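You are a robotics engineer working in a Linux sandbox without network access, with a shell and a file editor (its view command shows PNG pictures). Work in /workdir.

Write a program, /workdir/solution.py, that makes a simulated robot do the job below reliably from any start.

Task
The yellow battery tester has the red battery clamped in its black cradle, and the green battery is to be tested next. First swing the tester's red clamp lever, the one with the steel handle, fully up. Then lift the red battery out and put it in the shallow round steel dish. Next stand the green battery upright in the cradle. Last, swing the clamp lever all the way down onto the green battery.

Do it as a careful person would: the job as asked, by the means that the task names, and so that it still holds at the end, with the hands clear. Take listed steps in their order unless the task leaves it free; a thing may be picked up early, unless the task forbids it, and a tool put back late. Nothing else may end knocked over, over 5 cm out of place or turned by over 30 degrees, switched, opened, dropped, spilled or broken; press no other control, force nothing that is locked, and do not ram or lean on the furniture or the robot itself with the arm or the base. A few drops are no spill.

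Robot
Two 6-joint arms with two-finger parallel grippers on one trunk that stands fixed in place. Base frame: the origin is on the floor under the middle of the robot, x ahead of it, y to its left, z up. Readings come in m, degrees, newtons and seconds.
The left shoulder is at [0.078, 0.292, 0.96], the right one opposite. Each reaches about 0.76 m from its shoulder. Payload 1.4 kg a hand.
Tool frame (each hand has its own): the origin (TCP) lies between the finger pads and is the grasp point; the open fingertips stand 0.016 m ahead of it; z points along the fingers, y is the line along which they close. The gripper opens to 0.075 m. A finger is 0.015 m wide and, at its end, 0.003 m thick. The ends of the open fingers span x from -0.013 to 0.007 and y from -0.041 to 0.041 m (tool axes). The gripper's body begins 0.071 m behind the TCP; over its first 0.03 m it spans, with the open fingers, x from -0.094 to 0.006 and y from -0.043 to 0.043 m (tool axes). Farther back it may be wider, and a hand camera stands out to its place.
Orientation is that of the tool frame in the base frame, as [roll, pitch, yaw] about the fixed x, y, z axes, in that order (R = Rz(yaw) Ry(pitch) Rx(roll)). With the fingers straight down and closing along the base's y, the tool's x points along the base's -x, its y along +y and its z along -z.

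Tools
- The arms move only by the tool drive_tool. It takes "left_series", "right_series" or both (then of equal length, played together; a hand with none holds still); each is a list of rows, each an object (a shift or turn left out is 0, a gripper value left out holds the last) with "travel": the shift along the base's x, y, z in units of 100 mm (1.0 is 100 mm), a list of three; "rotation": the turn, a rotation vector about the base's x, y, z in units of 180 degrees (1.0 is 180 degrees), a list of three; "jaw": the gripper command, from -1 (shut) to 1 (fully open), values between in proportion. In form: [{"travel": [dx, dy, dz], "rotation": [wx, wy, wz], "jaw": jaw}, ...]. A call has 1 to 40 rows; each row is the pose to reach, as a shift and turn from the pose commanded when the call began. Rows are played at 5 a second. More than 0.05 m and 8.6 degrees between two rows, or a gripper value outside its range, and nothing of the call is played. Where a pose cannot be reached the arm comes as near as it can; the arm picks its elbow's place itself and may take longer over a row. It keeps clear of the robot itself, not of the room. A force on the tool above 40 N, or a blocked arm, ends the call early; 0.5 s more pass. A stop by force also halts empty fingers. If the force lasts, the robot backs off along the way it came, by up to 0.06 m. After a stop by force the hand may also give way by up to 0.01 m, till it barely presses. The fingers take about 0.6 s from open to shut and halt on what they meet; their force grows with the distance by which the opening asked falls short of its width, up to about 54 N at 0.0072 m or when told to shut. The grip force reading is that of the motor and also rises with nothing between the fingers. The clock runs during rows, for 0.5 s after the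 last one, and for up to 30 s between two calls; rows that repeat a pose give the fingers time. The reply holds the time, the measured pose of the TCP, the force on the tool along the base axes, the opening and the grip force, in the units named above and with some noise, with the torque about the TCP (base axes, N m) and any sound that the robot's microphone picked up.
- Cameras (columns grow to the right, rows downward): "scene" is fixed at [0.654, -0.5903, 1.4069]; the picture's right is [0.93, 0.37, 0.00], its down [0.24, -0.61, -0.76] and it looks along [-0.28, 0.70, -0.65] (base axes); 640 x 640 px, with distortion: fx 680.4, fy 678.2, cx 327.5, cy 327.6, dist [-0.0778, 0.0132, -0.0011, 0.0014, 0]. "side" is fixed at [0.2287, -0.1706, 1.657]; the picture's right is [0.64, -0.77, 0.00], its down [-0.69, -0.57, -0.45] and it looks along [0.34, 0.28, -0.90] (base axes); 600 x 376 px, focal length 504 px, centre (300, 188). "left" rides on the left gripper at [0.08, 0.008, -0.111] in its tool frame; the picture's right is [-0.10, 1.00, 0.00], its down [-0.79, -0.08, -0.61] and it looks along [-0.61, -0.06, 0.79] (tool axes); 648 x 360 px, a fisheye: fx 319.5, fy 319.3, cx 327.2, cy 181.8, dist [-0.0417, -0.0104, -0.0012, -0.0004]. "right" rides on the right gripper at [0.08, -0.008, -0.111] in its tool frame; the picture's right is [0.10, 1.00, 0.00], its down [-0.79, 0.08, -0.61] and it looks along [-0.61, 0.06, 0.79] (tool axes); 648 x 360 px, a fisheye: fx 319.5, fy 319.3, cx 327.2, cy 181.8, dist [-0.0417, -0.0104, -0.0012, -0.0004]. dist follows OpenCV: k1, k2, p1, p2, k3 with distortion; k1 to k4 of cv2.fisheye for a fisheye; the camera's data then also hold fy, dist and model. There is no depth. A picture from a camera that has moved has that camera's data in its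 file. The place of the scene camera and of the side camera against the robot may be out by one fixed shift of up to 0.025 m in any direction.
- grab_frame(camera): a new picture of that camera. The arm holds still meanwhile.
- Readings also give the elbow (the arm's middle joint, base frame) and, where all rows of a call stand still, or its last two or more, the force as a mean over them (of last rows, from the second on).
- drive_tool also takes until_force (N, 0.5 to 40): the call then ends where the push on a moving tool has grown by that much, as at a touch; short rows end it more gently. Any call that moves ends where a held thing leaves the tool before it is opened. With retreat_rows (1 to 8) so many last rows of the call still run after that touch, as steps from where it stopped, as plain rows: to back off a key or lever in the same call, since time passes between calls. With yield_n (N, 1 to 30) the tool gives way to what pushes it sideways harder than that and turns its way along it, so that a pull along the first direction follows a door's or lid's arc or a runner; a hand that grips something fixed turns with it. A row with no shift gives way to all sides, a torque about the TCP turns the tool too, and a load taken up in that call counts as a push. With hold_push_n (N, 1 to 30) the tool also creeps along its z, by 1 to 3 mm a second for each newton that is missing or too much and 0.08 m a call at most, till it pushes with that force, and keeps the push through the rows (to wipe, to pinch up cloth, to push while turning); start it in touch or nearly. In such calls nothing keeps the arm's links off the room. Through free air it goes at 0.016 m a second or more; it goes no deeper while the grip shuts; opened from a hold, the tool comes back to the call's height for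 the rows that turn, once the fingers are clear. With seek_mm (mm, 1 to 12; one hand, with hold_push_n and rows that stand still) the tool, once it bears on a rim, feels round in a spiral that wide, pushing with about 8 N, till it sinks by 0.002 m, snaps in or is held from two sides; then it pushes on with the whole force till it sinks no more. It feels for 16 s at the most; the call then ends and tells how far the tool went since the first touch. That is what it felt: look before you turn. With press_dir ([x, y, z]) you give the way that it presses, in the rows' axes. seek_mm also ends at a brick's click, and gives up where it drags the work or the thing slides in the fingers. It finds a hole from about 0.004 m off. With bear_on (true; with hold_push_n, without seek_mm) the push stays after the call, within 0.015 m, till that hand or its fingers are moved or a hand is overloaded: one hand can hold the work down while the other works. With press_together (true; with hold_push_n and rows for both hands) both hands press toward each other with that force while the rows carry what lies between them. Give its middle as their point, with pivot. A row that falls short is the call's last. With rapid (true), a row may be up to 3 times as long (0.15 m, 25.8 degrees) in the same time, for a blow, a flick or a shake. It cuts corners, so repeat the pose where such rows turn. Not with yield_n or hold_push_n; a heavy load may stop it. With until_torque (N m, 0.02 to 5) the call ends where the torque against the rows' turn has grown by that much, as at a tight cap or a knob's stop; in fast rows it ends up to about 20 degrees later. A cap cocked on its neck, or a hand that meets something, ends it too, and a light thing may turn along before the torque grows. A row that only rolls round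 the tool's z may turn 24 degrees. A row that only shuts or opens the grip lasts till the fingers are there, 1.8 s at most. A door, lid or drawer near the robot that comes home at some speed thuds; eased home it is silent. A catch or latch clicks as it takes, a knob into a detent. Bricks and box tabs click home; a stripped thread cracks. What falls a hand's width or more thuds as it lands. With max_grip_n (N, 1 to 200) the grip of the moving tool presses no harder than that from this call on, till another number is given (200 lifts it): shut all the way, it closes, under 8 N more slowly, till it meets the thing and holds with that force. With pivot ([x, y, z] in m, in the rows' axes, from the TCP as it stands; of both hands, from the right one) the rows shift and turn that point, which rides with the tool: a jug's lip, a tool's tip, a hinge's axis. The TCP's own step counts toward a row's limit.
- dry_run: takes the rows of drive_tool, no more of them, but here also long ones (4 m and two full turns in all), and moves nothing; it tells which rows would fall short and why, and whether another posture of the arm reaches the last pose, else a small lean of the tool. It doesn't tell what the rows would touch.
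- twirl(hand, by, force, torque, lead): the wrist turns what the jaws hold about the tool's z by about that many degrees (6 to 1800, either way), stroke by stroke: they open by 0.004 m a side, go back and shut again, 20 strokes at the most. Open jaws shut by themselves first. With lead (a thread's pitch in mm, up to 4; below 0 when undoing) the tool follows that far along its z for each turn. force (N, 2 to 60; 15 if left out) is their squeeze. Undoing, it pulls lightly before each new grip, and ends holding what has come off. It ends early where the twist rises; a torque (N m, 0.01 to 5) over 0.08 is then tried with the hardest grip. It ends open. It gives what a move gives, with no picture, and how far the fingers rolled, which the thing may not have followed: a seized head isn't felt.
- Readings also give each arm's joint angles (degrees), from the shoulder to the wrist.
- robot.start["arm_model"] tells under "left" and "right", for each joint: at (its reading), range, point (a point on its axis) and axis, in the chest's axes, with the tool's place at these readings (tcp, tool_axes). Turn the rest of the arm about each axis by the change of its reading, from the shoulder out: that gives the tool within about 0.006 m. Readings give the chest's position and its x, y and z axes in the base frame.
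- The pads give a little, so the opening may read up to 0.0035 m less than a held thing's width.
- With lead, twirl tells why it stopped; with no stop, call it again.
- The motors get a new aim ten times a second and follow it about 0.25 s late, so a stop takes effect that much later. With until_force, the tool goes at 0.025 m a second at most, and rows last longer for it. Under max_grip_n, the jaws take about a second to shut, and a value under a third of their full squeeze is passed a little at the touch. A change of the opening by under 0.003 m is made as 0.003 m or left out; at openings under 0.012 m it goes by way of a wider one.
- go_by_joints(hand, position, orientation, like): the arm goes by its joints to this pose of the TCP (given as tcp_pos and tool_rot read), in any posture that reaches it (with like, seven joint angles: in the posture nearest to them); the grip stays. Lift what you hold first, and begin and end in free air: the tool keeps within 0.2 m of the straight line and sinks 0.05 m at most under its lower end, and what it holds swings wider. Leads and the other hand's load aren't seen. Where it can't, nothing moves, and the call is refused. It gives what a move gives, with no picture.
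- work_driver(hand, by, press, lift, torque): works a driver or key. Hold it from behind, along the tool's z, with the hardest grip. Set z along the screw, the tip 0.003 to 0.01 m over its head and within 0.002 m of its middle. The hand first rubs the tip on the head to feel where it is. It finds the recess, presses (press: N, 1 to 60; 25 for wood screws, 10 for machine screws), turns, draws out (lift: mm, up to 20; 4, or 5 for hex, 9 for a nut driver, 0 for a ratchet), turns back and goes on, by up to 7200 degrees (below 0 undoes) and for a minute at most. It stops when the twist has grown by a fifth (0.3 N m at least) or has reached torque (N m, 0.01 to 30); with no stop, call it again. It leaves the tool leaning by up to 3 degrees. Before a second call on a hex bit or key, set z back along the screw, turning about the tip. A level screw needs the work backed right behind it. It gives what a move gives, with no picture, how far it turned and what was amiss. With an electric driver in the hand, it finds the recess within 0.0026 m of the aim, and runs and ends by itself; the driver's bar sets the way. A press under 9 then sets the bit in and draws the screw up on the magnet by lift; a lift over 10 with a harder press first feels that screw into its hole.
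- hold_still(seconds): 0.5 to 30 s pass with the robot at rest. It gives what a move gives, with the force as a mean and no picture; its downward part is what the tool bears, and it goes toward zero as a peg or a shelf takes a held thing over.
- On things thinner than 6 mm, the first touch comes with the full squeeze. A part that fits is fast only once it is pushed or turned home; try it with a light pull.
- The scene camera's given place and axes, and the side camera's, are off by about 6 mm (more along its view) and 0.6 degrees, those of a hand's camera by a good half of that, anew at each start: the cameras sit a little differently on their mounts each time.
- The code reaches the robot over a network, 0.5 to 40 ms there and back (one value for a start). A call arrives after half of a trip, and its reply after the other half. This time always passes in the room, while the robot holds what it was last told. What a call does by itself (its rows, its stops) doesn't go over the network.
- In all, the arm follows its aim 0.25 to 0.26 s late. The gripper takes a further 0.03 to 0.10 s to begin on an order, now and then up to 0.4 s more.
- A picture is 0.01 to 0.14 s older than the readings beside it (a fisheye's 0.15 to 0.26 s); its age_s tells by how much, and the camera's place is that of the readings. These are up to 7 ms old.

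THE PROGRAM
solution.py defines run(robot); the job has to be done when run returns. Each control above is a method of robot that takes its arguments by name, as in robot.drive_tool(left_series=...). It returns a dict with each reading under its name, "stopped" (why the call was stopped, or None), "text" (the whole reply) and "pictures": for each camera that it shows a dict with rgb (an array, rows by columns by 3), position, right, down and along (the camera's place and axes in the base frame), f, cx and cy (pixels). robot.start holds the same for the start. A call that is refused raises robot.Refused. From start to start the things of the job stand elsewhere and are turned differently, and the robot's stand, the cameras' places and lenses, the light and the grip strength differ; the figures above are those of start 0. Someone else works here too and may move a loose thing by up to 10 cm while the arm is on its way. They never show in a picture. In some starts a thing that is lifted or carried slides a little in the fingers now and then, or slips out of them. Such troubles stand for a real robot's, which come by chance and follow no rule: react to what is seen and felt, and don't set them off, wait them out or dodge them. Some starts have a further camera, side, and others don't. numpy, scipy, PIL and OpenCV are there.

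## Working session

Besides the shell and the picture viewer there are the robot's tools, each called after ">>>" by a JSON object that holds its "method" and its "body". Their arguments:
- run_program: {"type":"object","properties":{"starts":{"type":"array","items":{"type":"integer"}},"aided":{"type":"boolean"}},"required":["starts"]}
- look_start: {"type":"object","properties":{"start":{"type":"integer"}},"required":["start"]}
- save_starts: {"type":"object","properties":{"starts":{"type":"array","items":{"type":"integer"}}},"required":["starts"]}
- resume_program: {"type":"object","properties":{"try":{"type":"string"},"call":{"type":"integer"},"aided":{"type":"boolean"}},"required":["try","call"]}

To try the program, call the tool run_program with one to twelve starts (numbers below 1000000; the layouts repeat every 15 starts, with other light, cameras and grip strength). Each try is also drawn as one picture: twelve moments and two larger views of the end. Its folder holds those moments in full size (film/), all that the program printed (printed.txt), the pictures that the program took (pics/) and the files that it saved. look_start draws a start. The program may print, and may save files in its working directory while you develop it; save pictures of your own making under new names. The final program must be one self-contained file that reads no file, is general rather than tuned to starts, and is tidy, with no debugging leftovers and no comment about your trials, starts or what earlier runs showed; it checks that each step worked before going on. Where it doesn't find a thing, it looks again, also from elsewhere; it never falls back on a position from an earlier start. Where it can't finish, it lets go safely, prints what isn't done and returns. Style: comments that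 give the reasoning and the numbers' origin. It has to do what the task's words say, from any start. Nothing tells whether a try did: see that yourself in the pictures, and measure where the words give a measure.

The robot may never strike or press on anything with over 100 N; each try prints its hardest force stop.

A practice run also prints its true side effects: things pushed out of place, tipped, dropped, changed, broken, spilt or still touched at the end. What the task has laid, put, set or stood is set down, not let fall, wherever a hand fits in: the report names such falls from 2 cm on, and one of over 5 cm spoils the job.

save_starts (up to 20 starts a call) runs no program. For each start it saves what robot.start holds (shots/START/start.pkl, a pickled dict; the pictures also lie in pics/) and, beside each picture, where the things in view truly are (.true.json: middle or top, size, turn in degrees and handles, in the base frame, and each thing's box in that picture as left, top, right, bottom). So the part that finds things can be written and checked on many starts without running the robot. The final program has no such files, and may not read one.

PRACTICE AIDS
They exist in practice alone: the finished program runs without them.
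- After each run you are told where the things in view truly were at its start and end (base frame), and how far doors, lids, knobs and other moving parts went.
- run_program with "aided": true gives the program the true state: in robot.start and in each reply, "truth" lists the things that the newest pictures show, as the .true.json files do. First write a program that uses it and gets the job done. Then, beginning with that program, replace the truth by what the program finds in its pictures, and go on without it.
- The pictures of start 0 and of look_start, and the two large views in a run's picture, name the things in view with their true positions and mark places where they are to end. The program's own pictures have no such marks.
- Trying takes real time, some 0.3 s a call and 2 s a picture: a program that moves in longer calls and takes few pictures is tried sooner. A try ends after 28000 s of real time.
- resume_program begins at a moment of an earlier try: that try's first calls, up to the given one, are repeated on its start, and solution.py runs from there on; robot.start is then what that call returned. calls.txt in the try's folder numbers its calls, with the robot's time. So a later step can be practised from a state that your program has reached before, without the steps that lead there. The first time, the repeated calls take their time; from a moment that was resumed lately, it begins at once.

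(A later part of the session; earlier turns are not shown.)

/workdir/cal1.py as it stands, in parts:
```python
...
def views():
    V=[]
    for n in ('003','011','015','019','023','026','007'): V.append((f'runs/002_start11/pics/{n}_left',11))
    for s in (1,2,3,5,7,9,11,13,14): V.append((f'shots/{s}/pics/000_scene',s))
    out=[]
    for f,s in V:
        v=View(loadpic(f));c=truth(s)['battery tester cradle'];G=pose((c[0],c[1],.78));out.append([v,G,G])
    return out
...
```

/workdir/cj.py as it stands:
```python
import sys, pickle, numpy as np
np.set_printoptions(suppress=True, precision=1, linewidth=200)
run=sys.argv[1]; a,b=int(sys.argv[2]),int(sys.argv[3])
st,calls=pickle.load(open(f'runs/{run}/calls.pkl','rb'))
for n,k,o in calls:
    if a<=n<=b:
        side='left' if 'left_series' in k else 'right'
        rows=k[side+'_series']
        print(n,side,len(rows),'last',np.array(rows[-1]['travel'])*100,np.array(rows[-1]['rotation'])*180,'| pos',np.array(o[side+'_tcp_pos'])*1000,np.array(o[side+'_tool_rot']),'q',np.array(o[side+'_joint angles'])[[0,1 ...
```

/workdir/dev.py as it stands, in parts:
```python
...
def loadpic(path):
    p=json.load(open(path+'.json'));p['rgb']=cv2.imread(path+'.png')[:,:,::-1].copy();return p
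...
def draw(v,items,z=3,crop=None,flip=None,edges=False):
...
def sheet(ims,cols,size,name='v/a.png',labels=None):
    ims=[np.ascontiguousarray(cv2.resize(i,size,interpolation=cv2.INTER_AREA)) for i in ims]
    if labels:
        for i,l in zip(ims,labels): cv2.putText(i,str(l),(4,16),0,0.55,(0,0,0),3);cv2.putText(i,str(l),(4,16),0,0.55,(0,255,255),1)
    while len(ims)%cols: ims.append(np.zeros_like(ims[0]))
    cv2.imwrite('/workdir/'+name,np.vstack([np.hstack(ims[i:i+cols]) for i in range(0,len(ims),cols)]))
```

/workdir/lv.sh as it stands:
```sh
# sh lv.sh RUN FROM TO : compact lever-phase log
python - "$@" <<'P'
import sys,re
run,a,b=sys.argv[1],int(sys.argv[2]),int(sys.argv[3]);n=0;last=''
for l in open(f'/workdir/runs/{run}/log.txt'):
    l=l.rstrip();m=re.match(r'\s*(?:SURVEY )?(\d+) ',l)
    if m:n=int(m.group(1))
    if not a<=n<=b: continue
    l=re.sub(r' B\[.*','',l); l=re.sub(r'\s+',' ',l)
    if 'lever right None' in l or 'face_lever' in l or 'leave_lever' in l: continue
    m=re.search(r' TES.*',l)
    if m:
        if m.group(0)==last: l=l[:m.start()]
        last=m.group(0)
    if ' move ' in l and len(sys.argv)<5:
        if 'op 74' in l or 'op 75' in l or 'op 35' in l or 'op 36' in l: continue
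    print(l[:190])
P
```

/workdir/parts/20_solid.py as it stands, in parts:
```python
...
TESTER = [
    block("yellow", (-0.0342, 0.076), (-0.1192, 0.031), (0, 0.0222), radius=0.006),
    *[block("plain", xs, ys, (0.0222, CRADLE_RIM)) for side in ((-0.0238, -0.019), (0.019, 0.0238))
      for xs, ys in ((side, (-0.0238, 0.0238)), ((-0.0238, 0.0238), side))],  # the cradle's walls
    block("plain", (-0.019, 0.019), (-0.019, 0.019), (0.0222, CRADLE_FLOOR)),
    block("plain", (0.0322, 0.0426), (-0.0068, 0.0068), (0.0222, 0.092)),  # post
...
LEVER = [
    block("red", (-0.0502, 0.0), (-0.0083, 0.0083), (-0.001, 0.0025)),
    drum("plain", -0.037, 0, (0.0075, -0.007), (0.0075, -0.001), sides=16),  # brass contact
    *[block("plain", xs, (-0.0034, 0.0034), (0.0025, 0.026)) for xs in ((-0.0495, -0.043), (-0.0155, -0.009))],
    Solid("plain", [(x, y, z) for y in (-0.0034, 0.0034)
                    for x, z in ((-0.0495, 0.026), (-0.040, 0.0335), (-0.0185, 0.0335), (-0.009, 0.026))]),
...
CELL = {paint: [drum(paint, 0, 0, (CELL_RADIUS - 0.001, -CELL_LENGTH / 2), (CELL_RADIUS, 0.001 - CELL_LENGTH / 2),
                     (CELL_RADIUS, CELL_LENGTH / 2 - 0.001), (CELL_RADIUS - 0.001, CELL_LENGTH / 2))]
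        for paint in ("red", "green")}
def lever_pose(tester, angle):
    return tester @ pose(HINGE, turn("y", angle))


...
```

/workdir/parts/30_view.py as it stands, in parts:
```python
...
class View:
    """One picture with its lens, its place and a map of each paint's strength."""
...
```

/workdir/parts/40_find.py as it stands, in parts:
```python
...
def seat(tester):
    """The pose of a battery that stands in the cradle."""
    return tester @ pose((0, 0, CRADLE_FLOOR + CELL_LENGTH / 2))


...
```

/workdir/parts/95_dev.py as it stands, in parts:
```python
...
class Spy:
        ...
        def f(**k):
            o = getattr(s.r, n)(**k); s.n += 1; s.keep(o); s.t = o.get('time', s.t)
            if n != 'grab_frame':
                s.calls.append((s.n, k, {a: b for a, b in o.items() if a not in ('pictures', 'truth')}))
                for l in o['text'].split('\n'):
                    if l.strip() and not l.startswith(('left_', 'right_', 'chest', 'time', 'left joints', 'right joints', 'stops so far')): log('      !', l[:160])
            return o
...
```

>>> {"method": "run_program", "body": {"starts": [0,29,30,31,32,33,34,35], "aided": true}}

```text
start 0: the program ran to its end; ended at 534 s after 246 calls; force stops 0; side effects: none; picture: runs/020_start0/film.png
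truly, at the start (base frame, m): battery tester contact arm middle [0.609, 0.074, 0.884], turned to 1.2 degrees (shut 0.0, open 100.0); torch battery middle [0.6, 0.074, 0.837], turned -90.0 degrees; steel parts dish middle [0.511, -0.183, 0.793], turned -167.0 degrees; torch battery middle [0.601, 0.168, 0.81], turned -99.0 degrees; battery tester cradle top [0.6, 0.074, 0.807], turned -90.0 degrees; battery tester test button middle [0.587, -0.01, 0.811], slid to -0.0 (shut 0.0, open 0.005); battery tester middle [0.621, 0.03, 0.826], turned -90.0 degrees
truly, at the end (base frame, m): battery tester contact arm middle [0.615, 0.083, 0.884], turned to 1.2 degrees (shut 0.0, open 100.0); torch battery middle [0.512, -0.188, 0.814], turned -137.0 degrees; steel parts dish middle [0.511, -0.183, 0.793], turned -167.0 degrees; torch battery middle [0.607, 0.084, 0.837], turned -80.0 degrees; battery tester cradle top [0.606, 0.084, 0.807], turned -92.0 degrees; combination spanner middle [0.61, 0.395, 0.783], turned -90.0 degrees
truly, parts that move: battery tester contact arm turns from 0 (shut) to 100 (open) degrees: 1.2 at the start, 0.6 to 100 on the way, 1.2 at the end; battery tester test button slides from 0 (shut) to 5 (open) mm: -0 at the start, -0 to -0 on the way, -0 at the end; bearing packer lid turns from 0 (shut) to 100 (open) degrees: -0 at the start, -0 to -0 on the way, -0 at the end; bearing packer lever turns from 0 (shut) to 14 (open) degrees: -0 at the start, -0 to -0 on the way, -0 at the end
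4 Step: swing the lever up
57 Step: swing the lever up
100 Step: put the red battery in the dish
129 Step: stand the green battery in the cradle
149 Trouble: the green battery stopped on the cradle's rim
152 Step: stand the green battery in the cradle
171 Step: swing the lever down
218 Step: swing the lever down
246 Done.

start 29: the program ran to its end; ended at 488 s after 218 calls; force stops 0; side effects: none; picture: runs/020_start29/film.png
truly, at the start (base frame, m): battery tester contact arm middle [0.609, 0.061, 0.884], turned to 1.2 degrees (shut 0.0, open 100.0); torch battery middle [0.599, 0.061, 0.837], turned -90.0 degrees; steel parts dish middle [0.51, -0.16, 0.793], turned -90.0 degrees; torch battery middle [0.6, 0.18, 0.81], turned -90.0 degrees; battery tester cradle top [0.599, 0.061, 0.807], turned -90.0 degrees; dry ball bearing middle [0.65, -0.22, 0.787], turned -90.0 degrees; battery tester test button middle [0.587, -0.023, 0.811], slid to -0.0 (shut 0.0, open 0.005); bearing packer lid middle [0.746, -0.325, 0.827], turned to -0.0 degrees (shut 0.0, open 100.0); bearing packer lever middle [0.748, -0.425, 0.876], turned to -0.0 degrees (shut 0.0, open 14.0); sanding block middle [0.64, -0.58, 0.797], turned -90.0 degrees; bearing packer middle [0.77, -0.37, 0.809], turned -90.0 degrees; battery tester middle [0.62, 0.017, 0.826], turned -90.0 degrees
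truly, at the end (base frame, m): battery tester contact arm middle [0.619, 0.062, 0.884], turned to 1.2 degrees (shut 0.0, open 100.0); torch battery middle [0.52, -0.158, 0.814], turned -126.0 degrees; steel parts dish middle [0.51, -0.16, 0.793], turned -90.0 degrees; torch battery middle [0.612, 0.063, 0.837], turned -97.0 degrees; battery tester cradle top [0.61, 0.063, 0.807], turned -91.0 degrees; combination spanner middle [0.61, 0.382, 0.783], turned -90.0 degrees
truly, parts that move: battery tester contact arm turns from 0 (shut) to 100 (open) degrees: 1.2 at the start, 0.8 to 100 on the way, 1.2 at the end; battery tester test button slides from 0 (shut) to 5 (open) mm: -0 at the start, -0 to -0 on the way, -0 at the end; bearing packer lid turns from 0 (shut) to 100 (open) degrees: -0 at the start, -0 to -0 on the way, -0 at the end; bearing packer lever turns from 0 (shut) to 14 (open) degrees: -0 at the start, -0 to -0 on the way, -0 at the end
4 Step: swing the lever up
59 Step: swing the lever up
105 Step: put the red battery in the dish
136 Step: stand the green battery in the cradle
166 Step: swing the lever down
218 Done.

start 30: the program ran to its end; ended at 690 s after 277 calls; force stops 0; side effects: none; picture: runs/020_start30/film.png
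truly, at the start (base frame, m): battery tester contact arm middle [0.609, 0.074, 0.884], turned to 1.2 degrees (shut 0.0, open 100.0); torch battery middle [0.6, 0.074, 0.837], turned -90.0 degrees; steel parts dish middle [0.511, -0.183, 0.793], turned -167.0 degrees; torch battery middle [0.601, 0.168, 0.81], turned -99.0 degrees; battery tester cradle top [0.6, 0.074, 0.807], turned -90.0 degrees; battery tester test button middle [0.587, -0.01, 0.811], slid to -0.0 (shut 0.0, open 0.005); battery tester middle [0.621, 0.03, 0.826], turned -90.0 degrees
truly, at the end (base frame, m): battery tester contact arm middle [0.639, 0.081, 0.904], turned to 71.3 degrees (shut 0.0, open 100.0); torch battery middle [0.516, -0.189, 0.814], turned -131.0 degrees; steel parts dish middle [0.511, -0.183, 0.793], turned -167.0 degrees; torch battery middle [0.605, 0.079, 0.837], turned -104.0 degrees; battery tester cradle top [0.603, 0.079, 0.807], turned -87.0 degrees; battery tester middle [0.626, 0.036, 0.826], turned -87.0 degrees; battery tester test button middle [0.594, -0.005, 0.811], slid to -0.0 (shut 0.0, open 0.005); new spark plug middle [0.71, 0.238, 0.829], turned -90.0 degrees; cylinder head middle [0.71, 0.283, 0.799], turned -90.0 degrees; old spark plug middle [0.71, 0.328, 0.829], turned -90.0 degrees; dry ball bearing middle [0.65, -0.207, 0.787], turned -90.0 degrees; combination spanner middle [0.61, 0.395, 0.783], turned -90.0 degrees; socket middle [0.73, 0.41, 0.797], turned -90.0 degrees; brake disc middle [0.98, 0.19, 0.786], turned -90.0 degrees; bearing packer lid middle [0.746, -0.312, 0.827], turned to -0.0 degrees (shut 0.0, open 100.0)
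truly, parts that move: battery tester contact arm turns from 0 (shut) to 100 (open) degrees: 1.2 at the start, 1.1 to 98 on the way, 71.3 at the end; battery tester test button slides from 0 (shut) to 5 (open) mm: -0 at the start, -0 to -0 on the way, -0 at the end; bearing packer lid turns from 0 (shut) to 100 (open) degrees: -0 at the start, -0 to -0 on the way, -0 at the end; bearing packer lever turns from 0 (shut) to 14 (open) degrees: -0 at the start, -0 to -0 on the way, -0 at the end
4 Step: swing the lever up
58 Step: swing the lever up
102 Step: put the red battery in the dish
131 Step: stand the green battery in the cradle
162 Step: swing the lever down
168 Trouble: the left arm can't reach there
172 Step: swing the lever down
178 Trouble: the left arm can't reach there
182 Step: swing the lever down
205 Trouble: the left arm can't reach there
209 Step: swing the lever down
216 Trouble: the left arm can't reach there
220 Step: swing the lever down
226 Trouble: the left arm can't reach there
230 Step: swing the lever down
237 Trouble: the left arm can't reach there
241 Step: swing the lever down
247 Trouble: the left arm can't reach there
251 Step: swing the lever down
257 Trouble: the left arm can't reach there
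261 Step: swing the lever down
267 Trouble: the left arm can't reach there
271 Step: swing the lever down
277 Trouble: the left arm can't reach there

start 31: the program ran to its end; ended at 405 s after 186 calls; force stops 0; side effects: none; picture: runs/020_start31/film.png
truly, at the start (base frame, m): battery tester contact arm middle [0.509, 0.143, 0.884], turned to 1.2 degrees (shut 0.0, open 100.0); torch battery middle [0.499, 0.143, 0.837], turned -90.0 degrees; steel parts dish middle [0.368, -0.18, 0.793], turned 6.0 degrees; torch battery middle [0.356, 0.291, 0.81], turned 57.0 degrees; battery tester cradle top [0.5, 0.143, 0.807], turned -90.0 degrees; dry ball bearing middle [0.55, -0.138, 0.787], turned -90.0 degrees; bearing packer lever middle [0.648, -0.343, 0.876], turned to -0.0 degrees (shut 0.0, open 14.0); bearing packer lid middle [0.646, -0.243, 0.827], turned to -0.0 degrees (shut 0.0, open 100.0); sanding block middle [0.54, -0.53, 0.797], turned -90.0 degrees; bearing packer middle [0.67, -0.288, 0.809], turned -90.0 degrees; battery tester test button middle [0.487, 0.059, 0.811], slid to -0.0 (shut 0.0, open 0.005); battery tester middle [0.521, 0.099, 0.826], turned -90.0 degrees; polishing pad middle [0.65, -0.53, 0.794]; new spark plug middle [0.61, 0.307, 0.829], turned -90.0 degrees; combination spanner middle [0.51, 0.464, 0.783], turned -90.0 degrees; old spark plug middle [0.61, 0.397, 0.829], turned -90.0 degrees
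truly, at the end (base frame, m): battery tester contact arm middle [0.511, 0.144, 0.884], turned to 1.2 degrees (shut 0.0, open 100.0); torch battery middle [0.374, -0.173, 0.814], turned -144.0 degrees; steel parts dish middle [0.368, -0.18, 0.793], turned 6.0 degrees; torch battery middle [0.504, 0.143, 0.837], turned 8.0 degrees; battery tester cradle top [0.502, 0.144, 0.807], turned -90.0 degrees; combination spanner middle [0.51, 0.464, 0.783], turned -90.0 degrees; sanding block middle [0.54, -0.53, 0.797], turned -90.0 degrees; old spark plug middle [0.61, 0.397, 0.829], turned -90.0 degrees; new spark plug middle [0.61, 0.307, 0.829], turned -90.0 degrees; cylinder head middle [0.61, 0.352, 0.799], turned -90.0 degrees; bearing packer lever middle [0.648, -0.343, 0.876], turned to -0.0 degrees (shut 0.0, open 14.0)
truly, parts that move: battery tester contact arm turns from 0 (shut) to 100 (open) degrees: 1.2 at the start, 0.9 to 100 on the way, 1.2 at the end; bearing packer lever turns from 0 (shut) to 14 (open) degrees: -0 at the start, -0 to -0 on the way, -0 at the end; bearing packer lid turns from 0 (shut) to 100 (open) degrees: -0 at the start, -0 to -0 on the way, -0 at the end; battery tester test button slides from 0 (shut) to 5 (open) mm: -0 at the start, -0 to -0 on the way, -0 at the end
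4 Step: swing the lever up
47 Step: swing the lever up
80 Step: put the red battery in the dish
110 Step: stand the green battery in the cradle
139 Step: swing the lever down
186 Done.

start 32: the program ran to its end; ended at 724 s after 318 calls; force stops 0; side effects: none; picture: runs/020_start32/film.png
truly, at the start (base frame, m): battery tester contact arm middle [0.559, -0.039, 0.884], turned to 1.2 degrees (shut 0.0, open 100.0); torch battery middle [0.549, -0.039, 0.837], turned -90.0 degrees; steel parts dish middle [0.46, -0.26, 0.793], turned -90.0 degrees; torch battery middle [0.55, 0.08, 0.81], turned -90.0 degrees; battery tester cradle top [0.549, -0.039, 0.807], turned -90.0 degrees; battery tester test button middle [0.537, -0.123, 0.811], slid to -0.0 (shut 0.0, open 0.005); battery tester middle [0.57, -0.083, 0.826], turned -90.0 degrees; dry ball bearing middle [0.6, -0.32, 0.787], turned -90.0 degrees; combination spanner middle [0.56, 0.282, 0.783], turned -90.0 degrees
truly, at the end (base frame, m): battery tester contact arm middle [0.556, -0.032, 0.884], turned to 1.2 degrees (shut 0.0, open 100.0); torch battery middle [0.467, -0.263, 0.814], turned -88.0 degrees; steel parts dish middle [0.46, -0.26, 0.793], turned -90.0 degrees; torch battery middle [0.549, -0.032, 0.837], turned -114.0 degrees; battery tester cradle top [0.547, -0.032, 0.807], turned -90.0 degrees; combination spanner middle [0.56, 0.282, 0.783], turned -90.0 degrees; dry ball bearing middle [0.6, -0.32, 0.787], turned -90.0 degrees
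truly, parts that move: battery tester contact arm turns from 0 (shut) to 100 (open) degrees: 1.2 at the start, 0.9 to 100 on the way, 1.2 at the end; battery tester test button slides from 0 (shut) to 5 (open) mm: -0 at the start, -0 to -0 on the way, -0 at the end; bearing packer lid turns from 0 (shut) to 100 (open) degrees: -0 at the start, -0 to -0 on the way, -0 at the end; bearing packer lever turns from 0 (shut) to 14 (open) degrees: -0 at the start, -0 to -0 on the way, -0 at the end
4 Step: swing the lever up
47 Trouble: the fingers shut to 47 mm, which isn't the lever's width
56 Step: swing the lever up
92 Step: swing the lever up
95 Trouble: the left camera doesn't see the tester where it was
98 Step: swing the lever up
101 Trouble: the left camera doesn't see the tester where it was
104 Step: swing the lever up
107 Trouble: the left camera doesn't see the tester where it was
110 Step: swing the lever up
173 Step: put the red battery in the dish
189 Trouble: the red battery left the fingers
194 Step: put the red battery in the dish
223 Step: stand the green battery in the cradle
255 Step: swing the lever down
318 Done.

start 33: the program ran to its end; ended at 442 s after 213 calls; force stops 0; side effects: none; picture: runs/020_start33/film.png
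truly, at the start (base frame, m): battery tester contact arm middle [0.559, 0.011, 0.884], turned to 1.2 degrees (shut 0.0, open 100.0); torch battery middle [0.549, 0.011, 0.837], turned -90.0 degrees; steel parts dish middle [0.46, -0.21, 0.793], turned -90.0 degrees; torch battery middle [0.55, 0.13, 0.81], turned -90.0 degrees; battery tester cradle top [0.549, 0.011, 0.807], turned -90.0 degrees; battery tester test button middle [0.537, -0.073, 0.811], slid to -0.0 (shut 0.0, open 0.005); battery tester middle [0.57, -0.033, 0.826], turned -90.0 degrees; combination spanner middle [0.56, 0.332, 0.783], turned -90.0 degrees
truly, at the end (base frame, m): battery tester contact arm middle [0.552, 0.017, 0.884], turned to 1.2 degrees (shut 0.0, open 100.0); torch battery middle [0.466, -0.213, 0.814], turned -67.0 degrees; steel parts dish middle [0.46, -0.21, 0.793], turned -90.0 degrees; torch battery middle [0.545, 0.015, 0.837], turned -84.0 degrees; battery tester cradle top [0.543, 0.017, 0.807], turned -89.0 degrees; combination spanner middle [0.56, 0.332, 0.783], turned -90.0 degrees; dry ball bearing middle [0.6, -0.27, 0.787], turned -90.0 degrees
truly, parts that move: battery tester contact arm turns from 0 (shut) to 100 (open) degrees: 1.2 at the start, 1.1 to 100 on the way, 1.2 at the end; battery tester test button slides from 0 (shut) to 5 (open) mm: -0 at the start, -0 to -0 on the way, -0 at the end; bearing packer lid turns from 0 (shut) to 100 (open) degrees: -0 at the start, -0 to -0 on the way, -0 at the end; bearing packer lever turns from 0 (shut) to 14 (open) degrees: -0 at the start, -0 to -0 on the way, -0 at the end
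4 Step: swing the lever up
43 Step: swing the lever up
91 Step: put the red battery in the dish
125 Step: stand the green battery in the cradle
160 Step: swing the lever down
213 Done.

start 34: the program ran to its end; ended at 394 s after 180 calls; force stops 0; side effects: none; picture: runs/020_start34/film.png
truly, at the start (base frame, m): battery tester contact arm middle [0.509, 0.154, 0.884], turned to 1.2 degrees (shut 0.0, open 100.0); torch battery middle [0.499, 0.154, 0.837], turned -90.0 degrees; steel parts dish middle [0.313, -0.014, 0.793], turned 157.0 degrees; torch battery middle [0.466, 0.301, 0.81], turned -177.0 degrees; battery tester cradle top [0.5, 0.154, 0.807], turned -90.0 degrees; dry ball bearing middle [0.55, -0.127, 0.787], turned -90.0 degrees; bearing packer lever middle [0.648, -0.332, 0.876], turned to -0.0 degrees (shut 0.0, open 14.0); bearing packer lid middle [0.646, -0.232, 0.827], turned to -0.0 degrees (shut 0.0, open 100.0); sanding block middle [0.54, -0.53, 0.797], turned -90.0 degrees; bearing packer middle [0.67, -0.277, 0.809], turned -90.0 degrees; battery tester test button middle [0.487, 0.07, 0.811], slid to -0.0 (shut 0.0, open 0.005); battery tester middle [0.521, 0.11, 0.826], turned -90.0 degrees; polishing pad middle [0.65, -0.53, 0.794]; new spark plug middle [0.61, 0.318, 0.829], turned -90.0 degrees; combination spanner middle [0.51, 0.475, 0.783], turned -90.0 degrees; old spark plug middle [0.61, 0.408, 0.829], turned -90.0 degrees
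truly, at the end (base frame, m): battery tester contact arm middle [0.508, 0.158, 0.884], turned to 1.2 degrees (shut 0.0, open 100.0); torch battery middle [0.317, -0.015, 0.814], turned -154.0 degrees; steel parts dish middle [0.313, -0.014, 0.793], turned 157.0 degrees; torch battery middle [0.5, 0.157, 0.837], turned -164.0 degrees; battery tester cradle top [0.499, 0.158, 0.807], turned -89.0 degrees; combination spanner middle [0.51, 0.475, 0.783], turned -90.0 degrees; sanding block middle [0.54, -0.53, 0.797], turned -90.0 degrees; old spark plug middle [0.61, 0.408, 0.829], turned -90.0 degrees; new spark plug middle [0.61, 0.318, 0.829], turned -90.0 degrees; cylinder head middle [0.61, 0.363, 0.799], turned -90.0 degrees; bearing packer lever middle [0.648, -0.332, 0.876], turned to -0.0 degrees (shut 0.0, open 14.0)
truly, parts that move: battery tester contact arm turns from 0 (shut) to 100 (open) degrees: 1.2 at the start, 0.9 to 100 on the way, 1.2 at the end; bearing packer lever turns from 0 (shut) to 14 (open) degrees: -0 at the start, -0 to -0 on the way, -0 at the end; bearing packer lid turns from 0 (shut) to 100 (open) degrees: -0 at the start, -0 to -0 on the way, -0 at the end; battery tester test button slides from 0 (shut) to 5 (open) mm: -0 at the start, -0 to -0 on the way, -0 at the end
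4 Step: swing the lever up
44 Step: swing the lever up
76 Step: put the red battery in the dish
105 Step: stand the green battery in the cradle
133 Step: swing the lever down
180 Done.

start 35: the program ran to its end; ended at 742 s after 289 calls; force stops 0; side effects: none; picture: runs/020_start35/film.png
truly, at the start (base frame, m): battery tester contact arm middle [0.559, 0.102, 0.884], turned to 1.1 degrees (shut 0.0, open 100.0); torch battery middle [0.549, 0.102, 0.837], turned -90.0 degrees; steel parts dish middle [0.375, -0.169, 0.793], turned 133.0 degrees; torch battery middle [0.472, 0.188, 0.81], turned 32.0 degrees; battery tester cradle top [0.55, 0.102, 0.807], turned -90.0 degrees; dry ball bearing middle [0.6, -0.179, 0.787], turned -90.0 degrees; bearing packer lid middle [0.696, -0.284, 0.827], turned to -0.0 degrees (shut 0.0, open 100.0); bearing packer lever middle [0.698, -0.384, 0.876], turned to -0.0 degrees (shut 0.0, open 14.0); bearing packer middle [0.72, -0.329, 0.809], turned -90.0 degrees; sanding block middle [0.59, -0.58, 0.797], turned -90.0 degrees; battery tester test button middle [0.537, 0.018, 0.811], slid to -0.0 (shut 0.0, open 0.005); battery tester middle [0.57, 0.058, 0.826], turned -90.0 degrees; polishing pad middle [0.7, -0.58, 0.794]; new spark plug middle [0.66, 0.266, 0.829], turned -90.0 degrees; combination spanner middle [0.56, 0.423, 0.783], turned -90.0 degrees
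truly, at the end (base frame, m): battery tester contact arm middle [0.56, 0.102, 0.884], turned to 1.2 degrees (shut 0.0, open 100.0); torch battery middle [0.377, -0.165, 0.814], turned -151.0 degrees; steel parts dish middle [0.375, -0.169, 0.793], turned 133.0 degrees; torch battery middle [0.553, 0.101, 0.837], turned 55.0 degrees; battery tester cradle top [0.551, 0.102, 0.807], turned -91.0 degrees; combination spanner middle [0.56, 0.423, 0.783], turned -90.0 degrees; sanding block middle [0.59, -0.58, 0.797], turned -90.0 degrees
truly, parts that move: battery tester contact arm turns from 0 (shut) to 100 (open) degrees: 1.1 at the start, 0.9 to 100 on the way, 1.2 at the end; bearing packer lid turns from 0 (shut) to 100 (open) degrees: -0 at the start, -0 to -0 on the way, -0 at the end; bearing packer lever turns from 0 (shut) to 14 (open) degrees: -0 at the start, -0 to -0 on the way, -0 at the end; battery tester test button slides from 0 (shut) to 5 (open) mm: -0 at the start, -0 to -0 on the way, -0 at the end
4 Step: swing the lever up
26 Trouble: the fingers shut to 30 mm, which isn't the lever's width
35 Step: swing the lever up
44 Trouble: the right camera doesn't see the tester where it was
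49 Step: swing the lever up
58 Trouble: the right camera doesn't see the tester where it was
63 Step: swing the lever up
72 Trouble: the right camera doesn't see the tester where it was
77 Step: swing the lever up
86 Trouble: the right camera doesn't see the tester where it was
91 Step: swing the lever up
103 Trouble: the right camera doesn't see the tester where it was
108 Step: swing the lever up
144 Step: swing the lever up
176 Step: put the red battery in the dish
207 Step: stand the green battery in the cradle
240 Step: swing the lever down
289 Done.
```

```bash
cd /workdir; sh lv.sh 020_start30 162 180 a | cut -c1-170; echo; python cj.py 020_start30 163 168 | cut -c1-220
```

```text
 162 scene loc tester sh 0.99 n 270 d [ 2.4 -0.2 -0.1] [ 0. -0. -0.6] LEV 97.9
 162 lever scene [96.94, 0.86] LEV 97.9
 162 scene loc red sh 0.00 n 0 d [0. 0. 0.] [0. 0. 0.]
 find_cells scene red [(array([ -88.6, -263.3, 31.5]), np.float64(1.0), np.float64(0.84))]
 162 scene loc red sh 1.00 n 81 d [-0.6 0.3 -0.7] [ 0.5 0.9 -0. ]
 162 scene loc green sh 1.00 n 55 d [ 1. 0.4 -0.3] [-0.1 0.2 0. ]
 162 dish scene [ -91.1 -259.6 0. ] 0.67
SURVEY 162 tester [598.5 82.2 780. ] -0.9 lev 96.9 {'red': (array([ -87.3, -264. , 33.1]), 1), 'green': (array([ 1. , 0.4, 55.8]), 0)} dish [ -91.1 -259.6 0. ] cpu 39
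 TESTER off home [ 8.8 -1.9] -1.0
## Step: swing the lever down
 163 t363 l move [-75.5 1.2 155. ] err [-0.5 1.2 -0. ] [-0.1 0.1 0.1] F [-2. 2. 1.] My 0.04 op 74.9 str
 164 left loc tester sh 0.86 n 207 d [-1.1 7.1 1.1] [ 2. 0. -0.3] LEV 97.9 TES [0.629, 0.027, 0.826] -91.0 t0
 164 lever left [97.72, 0.98] LEV 97.9
 > stroke [25]
 > take_lever []
 target tilt 48 yaw 0
 165 t366 l move [ 6.1 -1.7 167.1] err [-1.4 -1.7 0.6] [-0.2 0.1 -0.3] F [-5. 2. -0.] My 0.06 op 41.0 str
 166 left loc tester sh 0.79 n 105 d [ 2.4 -0.6 0. ] [0.1 0.1 0.2] LEV 97.9
 167 t369 l move [ 21.3 -0.6 155.7] err [ 0.4 -0.6 1.3] [ 0. -0.1 0. ] F [-5. 3. -1.] My -0.02 op 41.0 str
 168 left loc tester sh 0.75 n 115 d [ 1.2 -1.2 0.6] [-0.3 0.3 0.5] LEV 97.9
## Trouble: the left arm can't reach there
 > withdraw []
 169 t372 l move [ -8.7 0.2 194.2] err [1.8 0.4 0.4] [-0.4 -0.6 0.2] F [ 2. -1. -1.] My -0.07 op 41.0 str
 171 t382 l move [-353.5 332.1 251. ] err [-0.1 -0.5 1. ] [ 0.2 -0.2 0.1] F [-1. -2. -2.] My -0.07 op 41.0 str
 172 scene loc tester sh 1.00 n 271 d [-0. 0. -0.] [ 0. -0. -0.] LEV 97.9
 172 lever scene [96.95, 0.86] LEV 97.9
 172 scene loc red sh 0.00 n 0 d [0. 0. 0.] [0. 0. 0.]
 find_cells scene red [(array([ -88.5, -263.4, 31.5]), np.float64(1.0), np.float64(0.83))]
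 172 scene loc red sh 1.00 n 81 d [-0.3 0.2 -0.4] [0.3 0.5 0. ]
 172 scene loc green sh 1.00 n 55 d [ 1. 0.4 -0.4] [-0.2 0.3 0. ]
 172 dish scene [ -91.1 -259.6 0. ] 0.67
SURVEY 172 tester [598.5 82.2 780. ] -0.9 lev 96.9 {'red': (array([ -87.2, -264. , 33.1]), 2), 'green': (array([ 1. , 0.4, 55.7]), 0)} dish [ -91.1 -259.6 0. ] cpu 44
 TESTER off home [ 8.8 -1.9] -1.0
## Step: swing the lever down
 173 t394 l move [-77.5 2.9 151.9] err [-2.5 3. -3.1] [ 0.4 0.7 -0.1] F [-4. 1. 0.] My 0.05 op 74.9 str
 174 left loc tester sh 0.90 n 244 d [-3.5 1.6 0.7] [ 0.2 -0.3 -0.6] LEV 97.9 TES [0.629, 0.027, 0.826] -91.0 t0
 174 lever left [98.44, 0.97] LEV 97.9
 > stroke [25]
 > take_lever []
 target tilt 48 yaw -0
 175 t397 l move [ 7.3 0.4 165.4] err [-0.8 0.4 -1. ] [ 0.1 0.2 -0.2] F [-4. 2. -0.] My 0.04 op 41.0 str
 176 left loc tester sh 0.74 n 100 d [ 2.1 -1.6 -0.7] [ 0.1 0. -0.1] LEV 97.9
 177 t399 l move [ 20. -1.8 153.3] err [-1.4 -1.8 -1. ] [-0. 0.3 0. ] F [-7. 3. -1.] My 0.02 op 41.0 str
 178 left loc tester sh 0.71 n 115 d [ 2.3 -1. 0.1] [-0.1 0.1 -0.3] LEV 97.9
## Trouble: the left arm can't reach there
 > withdraw []
 179 t402 l move [ -8.5 -2.2 191.5] err [ 3.5 -1.2 -0.7] [-0.3 -1. 0.1] F [ 5. -2. -0.] My -0.09 op 41.0 str

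163 left 36 last [ 272.8 -338.1 -101.6] [  4.  -22.9 -20.8] | pos [541.4  79.2 922.4] [-178.8   33.6  179. ] q [ 26.9  39.5  67.7  41.5 102.9  21.9] F [-1.5, 1.7, 1.0] None
165 left 11 last [84.2  0.4 16.1] [  1.8 -10.7   0. ] | pos [622.   77.2 935.6] [178.5  43.6 176.9] q [ 24.9  52.   47.3  39.6 106.3  16.3] F [-4.7, 2.1, -0.5] None
167 left 7 last [ 14.8   1.1 -13.8] [0.5 0.6 0.4] | pos [639.9  77.2 924.2] [178.   43.6 177. ] q [ 24.3  59.3  36.3  43.5 106.5  15.9] F [-4.7, 2.7, -0.6] None
```

```bash
cd /workdir; sh lv.sh 020_start35 4 60 a | cut -c1-170
```

```text
 4 scene loc tester sh 1.00 n 216 d [ 0.2 -0.2 0.5] [ 0.1 -0. -0. ] LEV 1.1
 4 side loc tester sh 0.95 n 89 d [-4.8 -5. 3.8] [-0.1 -0. 0.3] LEV 1.1
 4 lever scene [1.24, 0.95] LEV 1.1
 4 scene loc red sh 1.00 n 29 d [-0.6 0.2 0.4] [0. 0.1 0. ]
 4 scene loc green sh 0.00 n 0 d [0. 0. 0.] [0. 0. 0.]
 find_cells scene green [(array([-79.1, 87.3, 27.6]), np.float64(1.0), np.float64(0.93))]
 4 dish scene [-175.3 -272.2 0. ] 0.67
SURVEY 4 tester [568.1 105.1 780. ] -1.0 lev 1.2 {'red': (array([-0.6, 0.2, 56.5]), 0), 'green': (array([-78.3, 86.2, 29.1]), 0)} dish [-175.3 -272.2 0. ] cpu 2
 TESTER off home [0. 0.] 0.0
## Step: swing the lever up
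 > work_catch [1]
 5 t21 l move [-40. 89.1 199.5] err [-0.3 -1.5 0.9] [-0.1 -0.2 -0.2] F [-3. 1. -0.] My 0.01 op 74.9 str
 6 left loc tester sh 0.74 n 127 d [-15.5 -9.8 -2.7] [-0.2 -1.2 -1. ] LEV 1.1 TES [0.57, 0.058, 0.826] -90.0 t0
 7 t23 l move [-30.1 75.3 164.3] err [-0.1 0.3 -0.7] [0.2 0.5 0.2] F [6. 0. 1.] My 0.04 op 74.9 str
 8 left loc tester sh 0.92 n 212 d [0.4 0.1 1.7] [ 0.2 0.4 -0.1] LEV 1.1
 8 lever left [1.24, 0.82] LEV 1.1
 > hold_tester []
 10 t34 r move [ -98.4 -105.7 152.9] err [-1.8 -1.6 -1.9] [-0.1 0.3 0.1] F [-1. -2. 0.] My 0.03 op 74.9 str
 11 right loc tester sh 0.88 n 64 d [-18. -8.9 -22.3] [-0.6 4. -1.1] LEV 1.1
 12 t37 r move [-64.9 -81.4 102.2] err [-0.5 0. -1.8] [-0. 0.2 -0.1] F [-4. -2. 0.] My 0.03 op 74.9 str
 13 right loc tester sh 0.83 n 205 d [ 0.2 -2.6 2. ] [ 0.1 0.1 -0.5] LEV 1.1
 14 t39 r move [-39.4 -64.3 70.4] err [-0.8 -0.9 1. ] [-0. 0.2 0. ] F [-4. -3. 0.] My 0.05 op 0.0 str
 15 right loc tester sh 0.74 n 224 d [-0. 0.1 0.3] [-0.1 0.1 -0. ] LEV 1.1
 16 t42 r move [-24.8 -54.2 44.5] err [ 0.8 0.1 -0.6] [-0. -0.3 -0.3] F [-4. -2. 1.] My 0.08 op 0.0 str
 17 right loc tester sh 0.51 n 144 d [ 0.7 2.1 -0.4] [ 0. -0.6 1.7] LEV 1.1
 18 t44 r move [-24.4 -52.3 38.2] err [1.3 2. 3.1] [ 0.5 -0.6 -0.3] F [0. 0. 2.] My 0.11 op 0.0 str [-0.1 0.2 0. 0. -0.3 -0.3]
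 19 t45 r move [-22.8 -52.1 36.7] err [ 1.6 0.2 -1.5] [ 0.1 -0.3 0.1] F [-3. -3. 6.] My -0.06 op 0.0 str [-0. 1.9 1.1 3.3 0.1 -0. ]
 20 t46 r move [-17.9 -48. 35.2] err [ 4.9 4. -1.5] [ 0.6 -0.9 0.1] F [-5. -3. 10.] My -0.05 op 0.0 str [-0. 3.4 2.8 6.8 0.1 -0.1]
 > take_lever []
 target tilt 72 yaw -82
 21 t51 l move [ 3.4 37.7 124.8] err [0.3 0.1 0.8] [0.2 0.1 0.3] F [-5. -1. -0.] My 0.00 op 64.1 str
 22 left loc tester sh 0.58 n 80 d [ 1.5 14.3 1.1] [-6.3 -2.3 0.1] LEV 1.2 TES [0.571, 0.058, 0.826] -90.0 t0
 23 t53 l move [ 4.4 20.8 116. ] err [-1.1 0.1 -2.4] [0.2 0.2 0.1] F [1. 0. 0.] My 0.01 op 64.1 str
 24 left loc tester sh 0.59 n 67 d [-1.3 -1.2 -1.3] [-1. 1. 0.] LEV 1.2
 25 t56 l move [ 7.4 0.5 111.3] err [-0.9 0.5 -0.3] [0. 0.1 0.1] F [1. 0. 1.] My 0.02 op 64.1 str
 26 grip 30.2 F 0.4
## Trouble: the fingers shut to 30 mm, which isn't the lever's width
 > withdraw []
 28 t62 l move [ -0. 37.2 135.5] err [-0.3 -0.1 1.2] [-0.2 -0.3 0.1] F [-5. -3. 1.] My 0.01 op 56.2 str
 29 t63 r move [-16.4 -45.9 37.6] err [0.8 1.8 2.3] [ 0.4 -0.2 0. ] F [-0. 0. -1.] My -0.07 op 0.0 str
 30 t65 r move [-43.1 -64.3 68.7] err [ 0.1 0.3 -4. ] [-0.2 0.3 0.1] F [ 4. 2. -1.] My 0.02 op 0.0 str
 32 t78 l move [-324.9 310.9 250.6] err [-1.3 1.6 0.6] [-0.4 0.6 0.1] F [-1. -2. -3.] My -0.04 op 56.2 str
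 34 t90 r move [-309.7 -529. 249. ] err [-0.9 1.6 -1. ] [0.3 0.2 0.2] F [-2. 2. -2.] My -0.11 op 0.0 str
 35 scene loc tester sh 0.97 n 210 d [3.8 0.2 0. ] [ 0. -0. -1.2] LEV 1.2
 35 lever scene [1.25, 0.98] LEV 1.2
 35 scene loc red sh 1.00 n 30 d [-0.6 0.3 0.4] [0. 0. 0.]
 35 scene loc green sh 0.00 n 0 d [0. 0. 0.] [0. 0. 0.]
 find_cells scene green [(array([-84.9, 85.4, 27.7]), np.float64(1.0), np.float64(0.93))]
 35 scene loc green sh 1.00 n 49 d [-0.2 0.3 0. ] [ 0.4 0.3 -0. ]
 35 dish scene [-173.1 -276.3 0. ] 0.67
SURVEY 35 tester [571.8 105.3 780. ] -2.2 lev 1.2 {'red': (array([-0.6, 0.2, 56.5]), 0), 'green': (array([-84.1, 84.4, 29.1]), 1)} dish [-173.1 -276.3 0. ] cpu 8
 TESTER off home [3.8 0.2] -1.2
## Step: swing the lever up
 > work_catch [1]
 36 t99 l move [-26.9 74.9 165.9] err [ 3.1 -0.2 0.9] [ 0.2 -0.5 -0.4] F [-5. 0. -1.] My -0.05 op 74.9 str
 37 left loc tester sh 0.86 n 163 d [ -8.8 -10. -10.2] [6.1 3.5 0.1] LEV 1.2 TES [0.573, 0.058, 0.826] -91.0 t0
 37 lever left [2.05, 0.87] LEV 1.2
 > hold_tester []
 39 t112 r move [-63.4 -82. 104. ] err [ 0.9 -0.6 -0.1] [-0. -0. -0.1] F [-4. -3. 0.] My 0.09 op 74.9 str
 40 right loc tester sh 0.81 n 196 d [-0.8 -2.8 -0.5] [-0.1 0.4 -1.6] LEV 1.2
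 41 t114 r move [-38.9 -61.7 69.2] err [-0.3 1.7 -0.2] [-0.1 -0.1 -0. ] F [-4. -3. 0.] My 0.03 op 0.0 str
 42 right loc tester sh 0.68 n 202 d [-1.4 1.9 0.5] [ 0. -0. 0.1] LEV 1.2
 43 t117 r move [-25.2 -53.6 44.9] err [ 0.4 0.7 -0.2] [ 0. -0.1 -0. ] F [-4. -4. 1.] My 0.04 op 0.0 str
 44 right loc tester sh 0.49 n 147 d [-0.2 -0.1 0.1] [-0.2 -0.2 0.3] LEV 1.2
## Trouble: the right camera doesn't see the tester where it was
 > withdraw []
 45 t120 r move [-50. -70.8 79.6] err [ 1.2 0.9 -1.9] [0.1 0. 0.2] F [ 6. 1. -0.] My 0.04 op 0.0 str
 46 t127 l move [-333.1 301.1 250.7] err [ 0.7 -0.8 0.7] [ 0.1 -0.6 0.4] F [-1. -0. -3.] My -0.06 op 74.9 str
 48 t138 r move [-300.3 -537.1 249.7] err [ 0.7 0.4 -0.3] [0.1 0.4 0.1] F [-1. 3. -2.] My -0.06 op 0.0 str
 49 scene loc tester sh 0.99 n 215 d [-0. 0. 0.] [ 0. -0. -0.] LEV 1.2
 49 lever scene [1.06, 0.98] LEV 1.2
 49 scene loc red sh 1.00 n 30 d [-0.7 0.3 0.5] [0. 0. 0.]
 49 scene loc green sh 0.00 n 0 d [0. 0. 0.] [0. 0. 0.]
 find_cells scene green [(array([-84.8, 85.4, 27.8]), np.float64(1.0), np.float64(0.92))]
 49 scene loc green sh 1.00 n 49 d [-0. 0.1 -0.1] [ 0.3 0.2 -0. ]
 49 dish scene [-173.1 -276.3 0. ] 0.67
SURVEY 49 tester [571.8 105.3 780. ] -2.2 lev 1.1 {'red': (array([-0.7, 0.2, 56.6]), 0), 'green': (array([-84.1, 84.5, 29.1]), 1)} dish [-173.1 -276.3 0. ] cpu 13
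 TESTER off home [3.8 0.3] -1.2
## Step: swing the lever up
 > work_catch [1]
 50 t147 l move [-31.1 76.1 166.6] err [-1.1 1.1 1.6] [ 0.1 -0.1 -0.2] F [-5. 1. -2.] My -0.03 op 74.9 str
 51 left loc tester sh 0.91 n 210 d [-0.1 0.1 -0.1] [0.1 0.5 0.1] LEV 1.2 TES [0.573, 0.058, 0.826] -91.0 t0
 51 lever left [1.63, 0.84] LEV 1.2
 > hold_tester []
 53 t160 r move [-65.7 -82.1 106.1] err [-1.4 -0.6 2. ] [0.2 0. 0.1] F [-4. -2. 0.] My 0.09 op 74.9 str
 54 right loc tester sh 0.83 n 198 d [ 1.9 -2.5 -0.3] [-0.1 -0.1 -0.2] LEV 1.2
 55 t162 r move [-39.6 -62.6 70.4] err [-1. 0.8 1. ] [-0. 0.1 -0.1] F [-4. -3. 1.] My 0.06 op 0.0 str
 56 right loc tester sh 0.70 n 213 d [ 0.1 -0.4 0.3] [0.1 0.1 0. ] LEV 1.2
 57 t164 r move [-26.1 -54.3 45.9] err [-0.4 0.1 0.8] [-0.2 -0. -0.3] F [-5. -3. 1.] My 0.06 op 0.0 str
 58 right loc tester sh 0.46 n 132 d [0.5 2.6 0.3] [0.8 0.2 1.7] LEV 1.2
## Trouble: the right camera doesn't see the tester where it was
 > withdraw []
 59 t167 r move [-53.5 -72.3 83.7] err [-1.5 -0. 1.1] [ 0.5 -0.2 0.1] F [ 5. 2. -1.] My 0.04 op 0.0 str
 60 t175 l move [-335. 300. 252.6] err [-1.1 -1.7 2.6] [ 0.4 -0.1 -0.1] F [ 0. -1. -2.] My -0.04 op 74.9 str
```

```bash
cd /workdir; cat ov.py; python ov.py 020_start35 44 22 24 8
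```

```text
# python ov.py RUN call... : pictures with the fitted (and guessed) things drawn in
from dev import *
run=sys.argv[1];V=pickle.load(open(f'runs/{run}/views.pkl','rb'));ims=[];lab=[]
grabs=[int(l.split()[0]) for l in open(f'runs/{run}/calls.txt') if 'grab_frame' in l]
files=[f[:-4] for f in sorted(glob.glob(f'runs/{run}/pics/*.png')) if '/000_' not in f];print(len(grabs),len(files))
for a in sys.argv[2:]:
    n,_,ang=a.partition(':');n=int(n)
    vs=[v for v in V if v[0]==n];cam=vs[0][1]
    p=loadpic(files[grabs.index(n)]);v=View(p,cam);print(n,p.get('age_s'))
    im=None
    for _,_,T,what,F,G in vs[:1]:
        v.T=T
        it=[(TESTER,F)]+([(LEVER,lever_pose(F,float(ang)))] if ang else []) if what=='tester' else [(CELL[what],F)]
        im=draw(v,it,2)
    ims.append(im);lab.append(n)
sheet(ims,2,(800,int(800*ims[0].shape[0]/ims[0].shape[1])),labels=lab)
79 79
44 0.182
22 0.235
24 0.229
8 0.219
```

View /workdir/v/a.png

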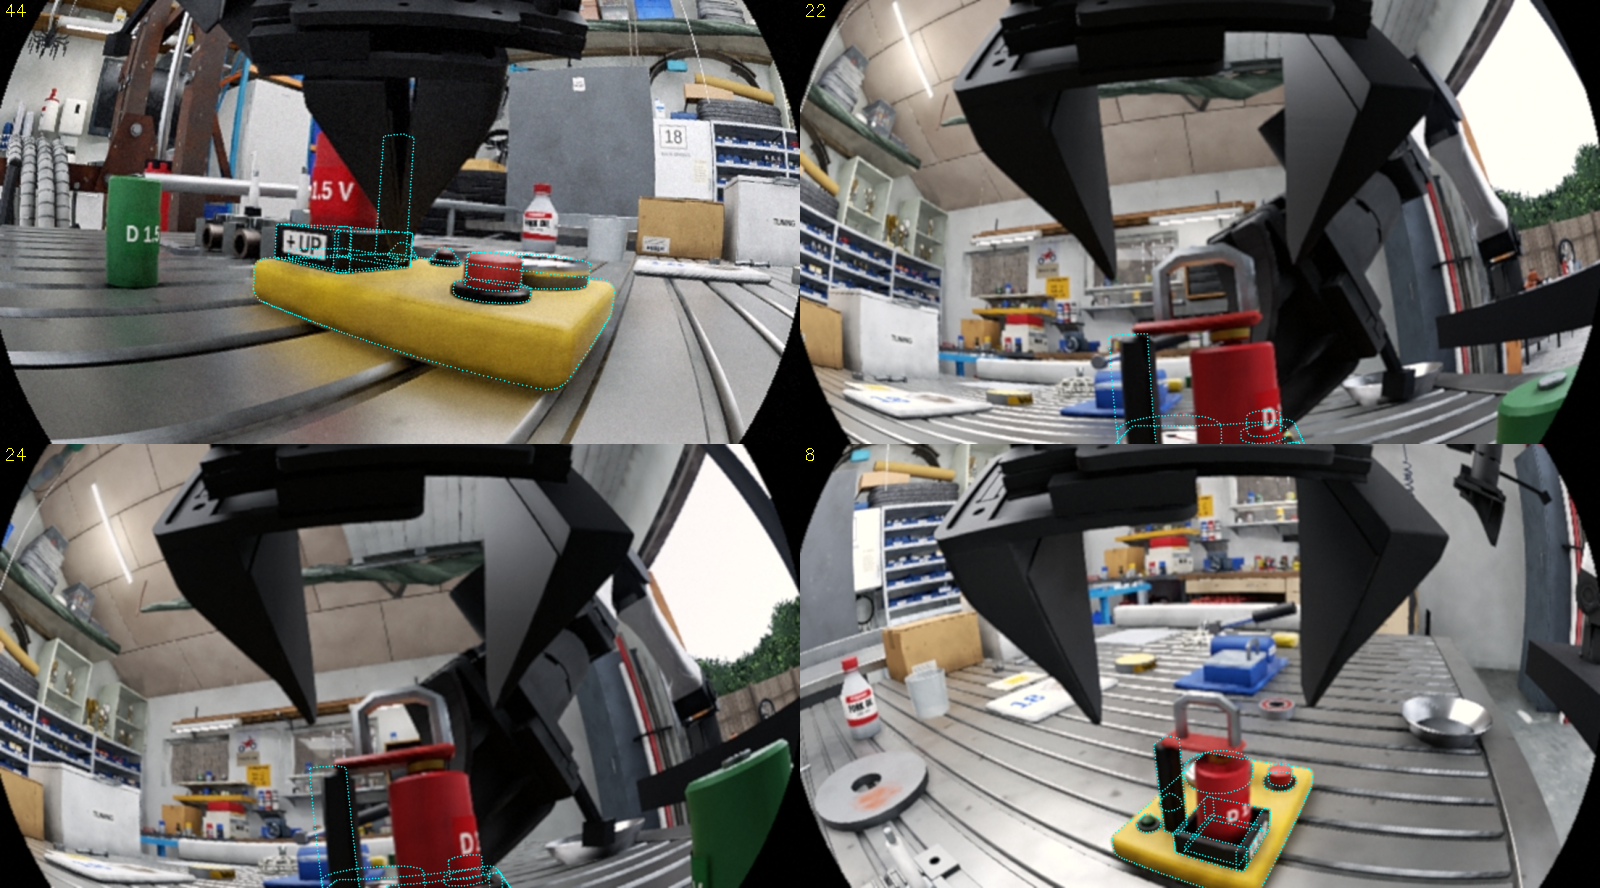

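```bash
cd /workdir; cat dev.py; cat > ov2.py <<'P'
# python ov2.py RUN call:angle:paint... : close views, fit (cyan) and guess (yellow), cropped
from dev import *
run=sys.argv[1];V=pickle.load(open(f'runs/{run}/views.pkl','rb'));ims=[];lab=[]
grabs=[int(l.split()[0]) for l in open(f'runs/{run}/calls.txt') if 'grab_frame' in l]
files=[f[:-4] for f in sorted(glob.glob(f'runs/{run}/pics/*.png')) if '/000_' not in f]
for a in sys.argv[2:]:
    n,ang,paint=a.split(':');n=int(n)
    _,cam,T,what,F,G=[v for v in V if v[0]==n][0]
    p=loadpic(files[grabs.index(n)]);v=View(p,cam);v.T=T
    for P,l in ((G,'guess'),(F,'fit')):
        im=draw(v,[(TESTER,P),(LEVER,lever_pose(P,float(ang))),(CELL[paint],seat(P))],4)
        ims.append(im[4*160:,4*200:4*480]);lab.append(f'{n} {l}')
sheet(ims,2,(700,500),labels=lab)
P
python ov2.py 020_start35 22:1.2:red 24:1.2:red
```

```text
import glob,json,pickle,sys,os
for f in sorted(glob.glob('/workdir/parts/[0-8]*.py')): exec(compile(open(f).read(),f,'exec'))
np.set_printoptions(precision=4,suppress=True,linewidth=170)
def loadpic(path):
    p=json.load(open(path+'.json'));p['rgb']=cv2.imread(path+'.png')[:,:,::-1].copy();return p
def truth(s):
    T={}
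    for f in glob.glob(f'/workdir/shots/{s%15}/pics/*.true.json'):
        for t in json.load(open(f))['things']:
            n=t['name']
            if n=='torch battery': n='red' if t['centre'][2]>0.82 else 'green'
            T[n]=np.array(t.get('centre',t.get('top')))
    return T
def draw(v,items,z=3,crop=None,flip=None,edges=False):
    im=cv2.resize(np.clip(v.rgb,0,255).astype(np.uint8)[:,:,::-1],None,fx=z,fy=z,interpolation=cv2.INTER_CUBIC)
    allp=[]
    for k,(solids,T) in enumerate(items):
        if edges:
            P,N,C=v.edges(solids,T,items[:k]+items[k+1:]); px=v.project(apply(T,P)) if len(P) else np.zeros((0,2))
        else:
            px=[v.outline(s,T,2.5) for s in solids]; px=np.vstack([l[3] for l in px if l is not None]+[np.zeros((0,2))])
        allp.append(px)
        for p in px: cv2.circle(im,tuple(((p+.5)*z-.5).round().astype(int).tolist()),1,[(255,255,0),(255,0,255),(0,255,0)][k%3],-1)
    if crop=='auto':
        a=np.vstack(allp);c=(a.min(0)+a.max(0))/2;h=(a.max(0)-a.min(0)).max()/2+8;crop=(c[0]-h,c[1]-h,c[0]+h,c[1]+h)
    if crop is not None:
        x0,y0,x1,y1=[int(c*z) for c in crop];im=cv2.copyMakeBorder(im,900,900,900,900,cv2.BORDER_CONSTANT)[y0+900:y1+900,x0+900:x1+900]
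    return im[::-1,::-1] if (v.fisheye if flip is None else flip) else im
def sheet(ims,cols,size,name='v/a.png',labels=None):
    ims=[np.ascontiguousarray(cv2.resize(i,size,interpolation=cv2.INTER_AREA)) for i in ims]
    if labels:
        for i,l in zip(ims,labels): cv2.putText(i,str(l),(4,16),0,0.55,(0,0,0),3);cv2.putText(i,str(l),(4,16),0,0.55,(0,255,255),1)
    while len(ims)%cols: ims.append(np.zeros_like(ims[0]))
    cv2.imwrite('/workdir/'+name,np.vstack([np.hstack(ims[i:i+cols]) for i in range(0,len(ims),cols)]))
```

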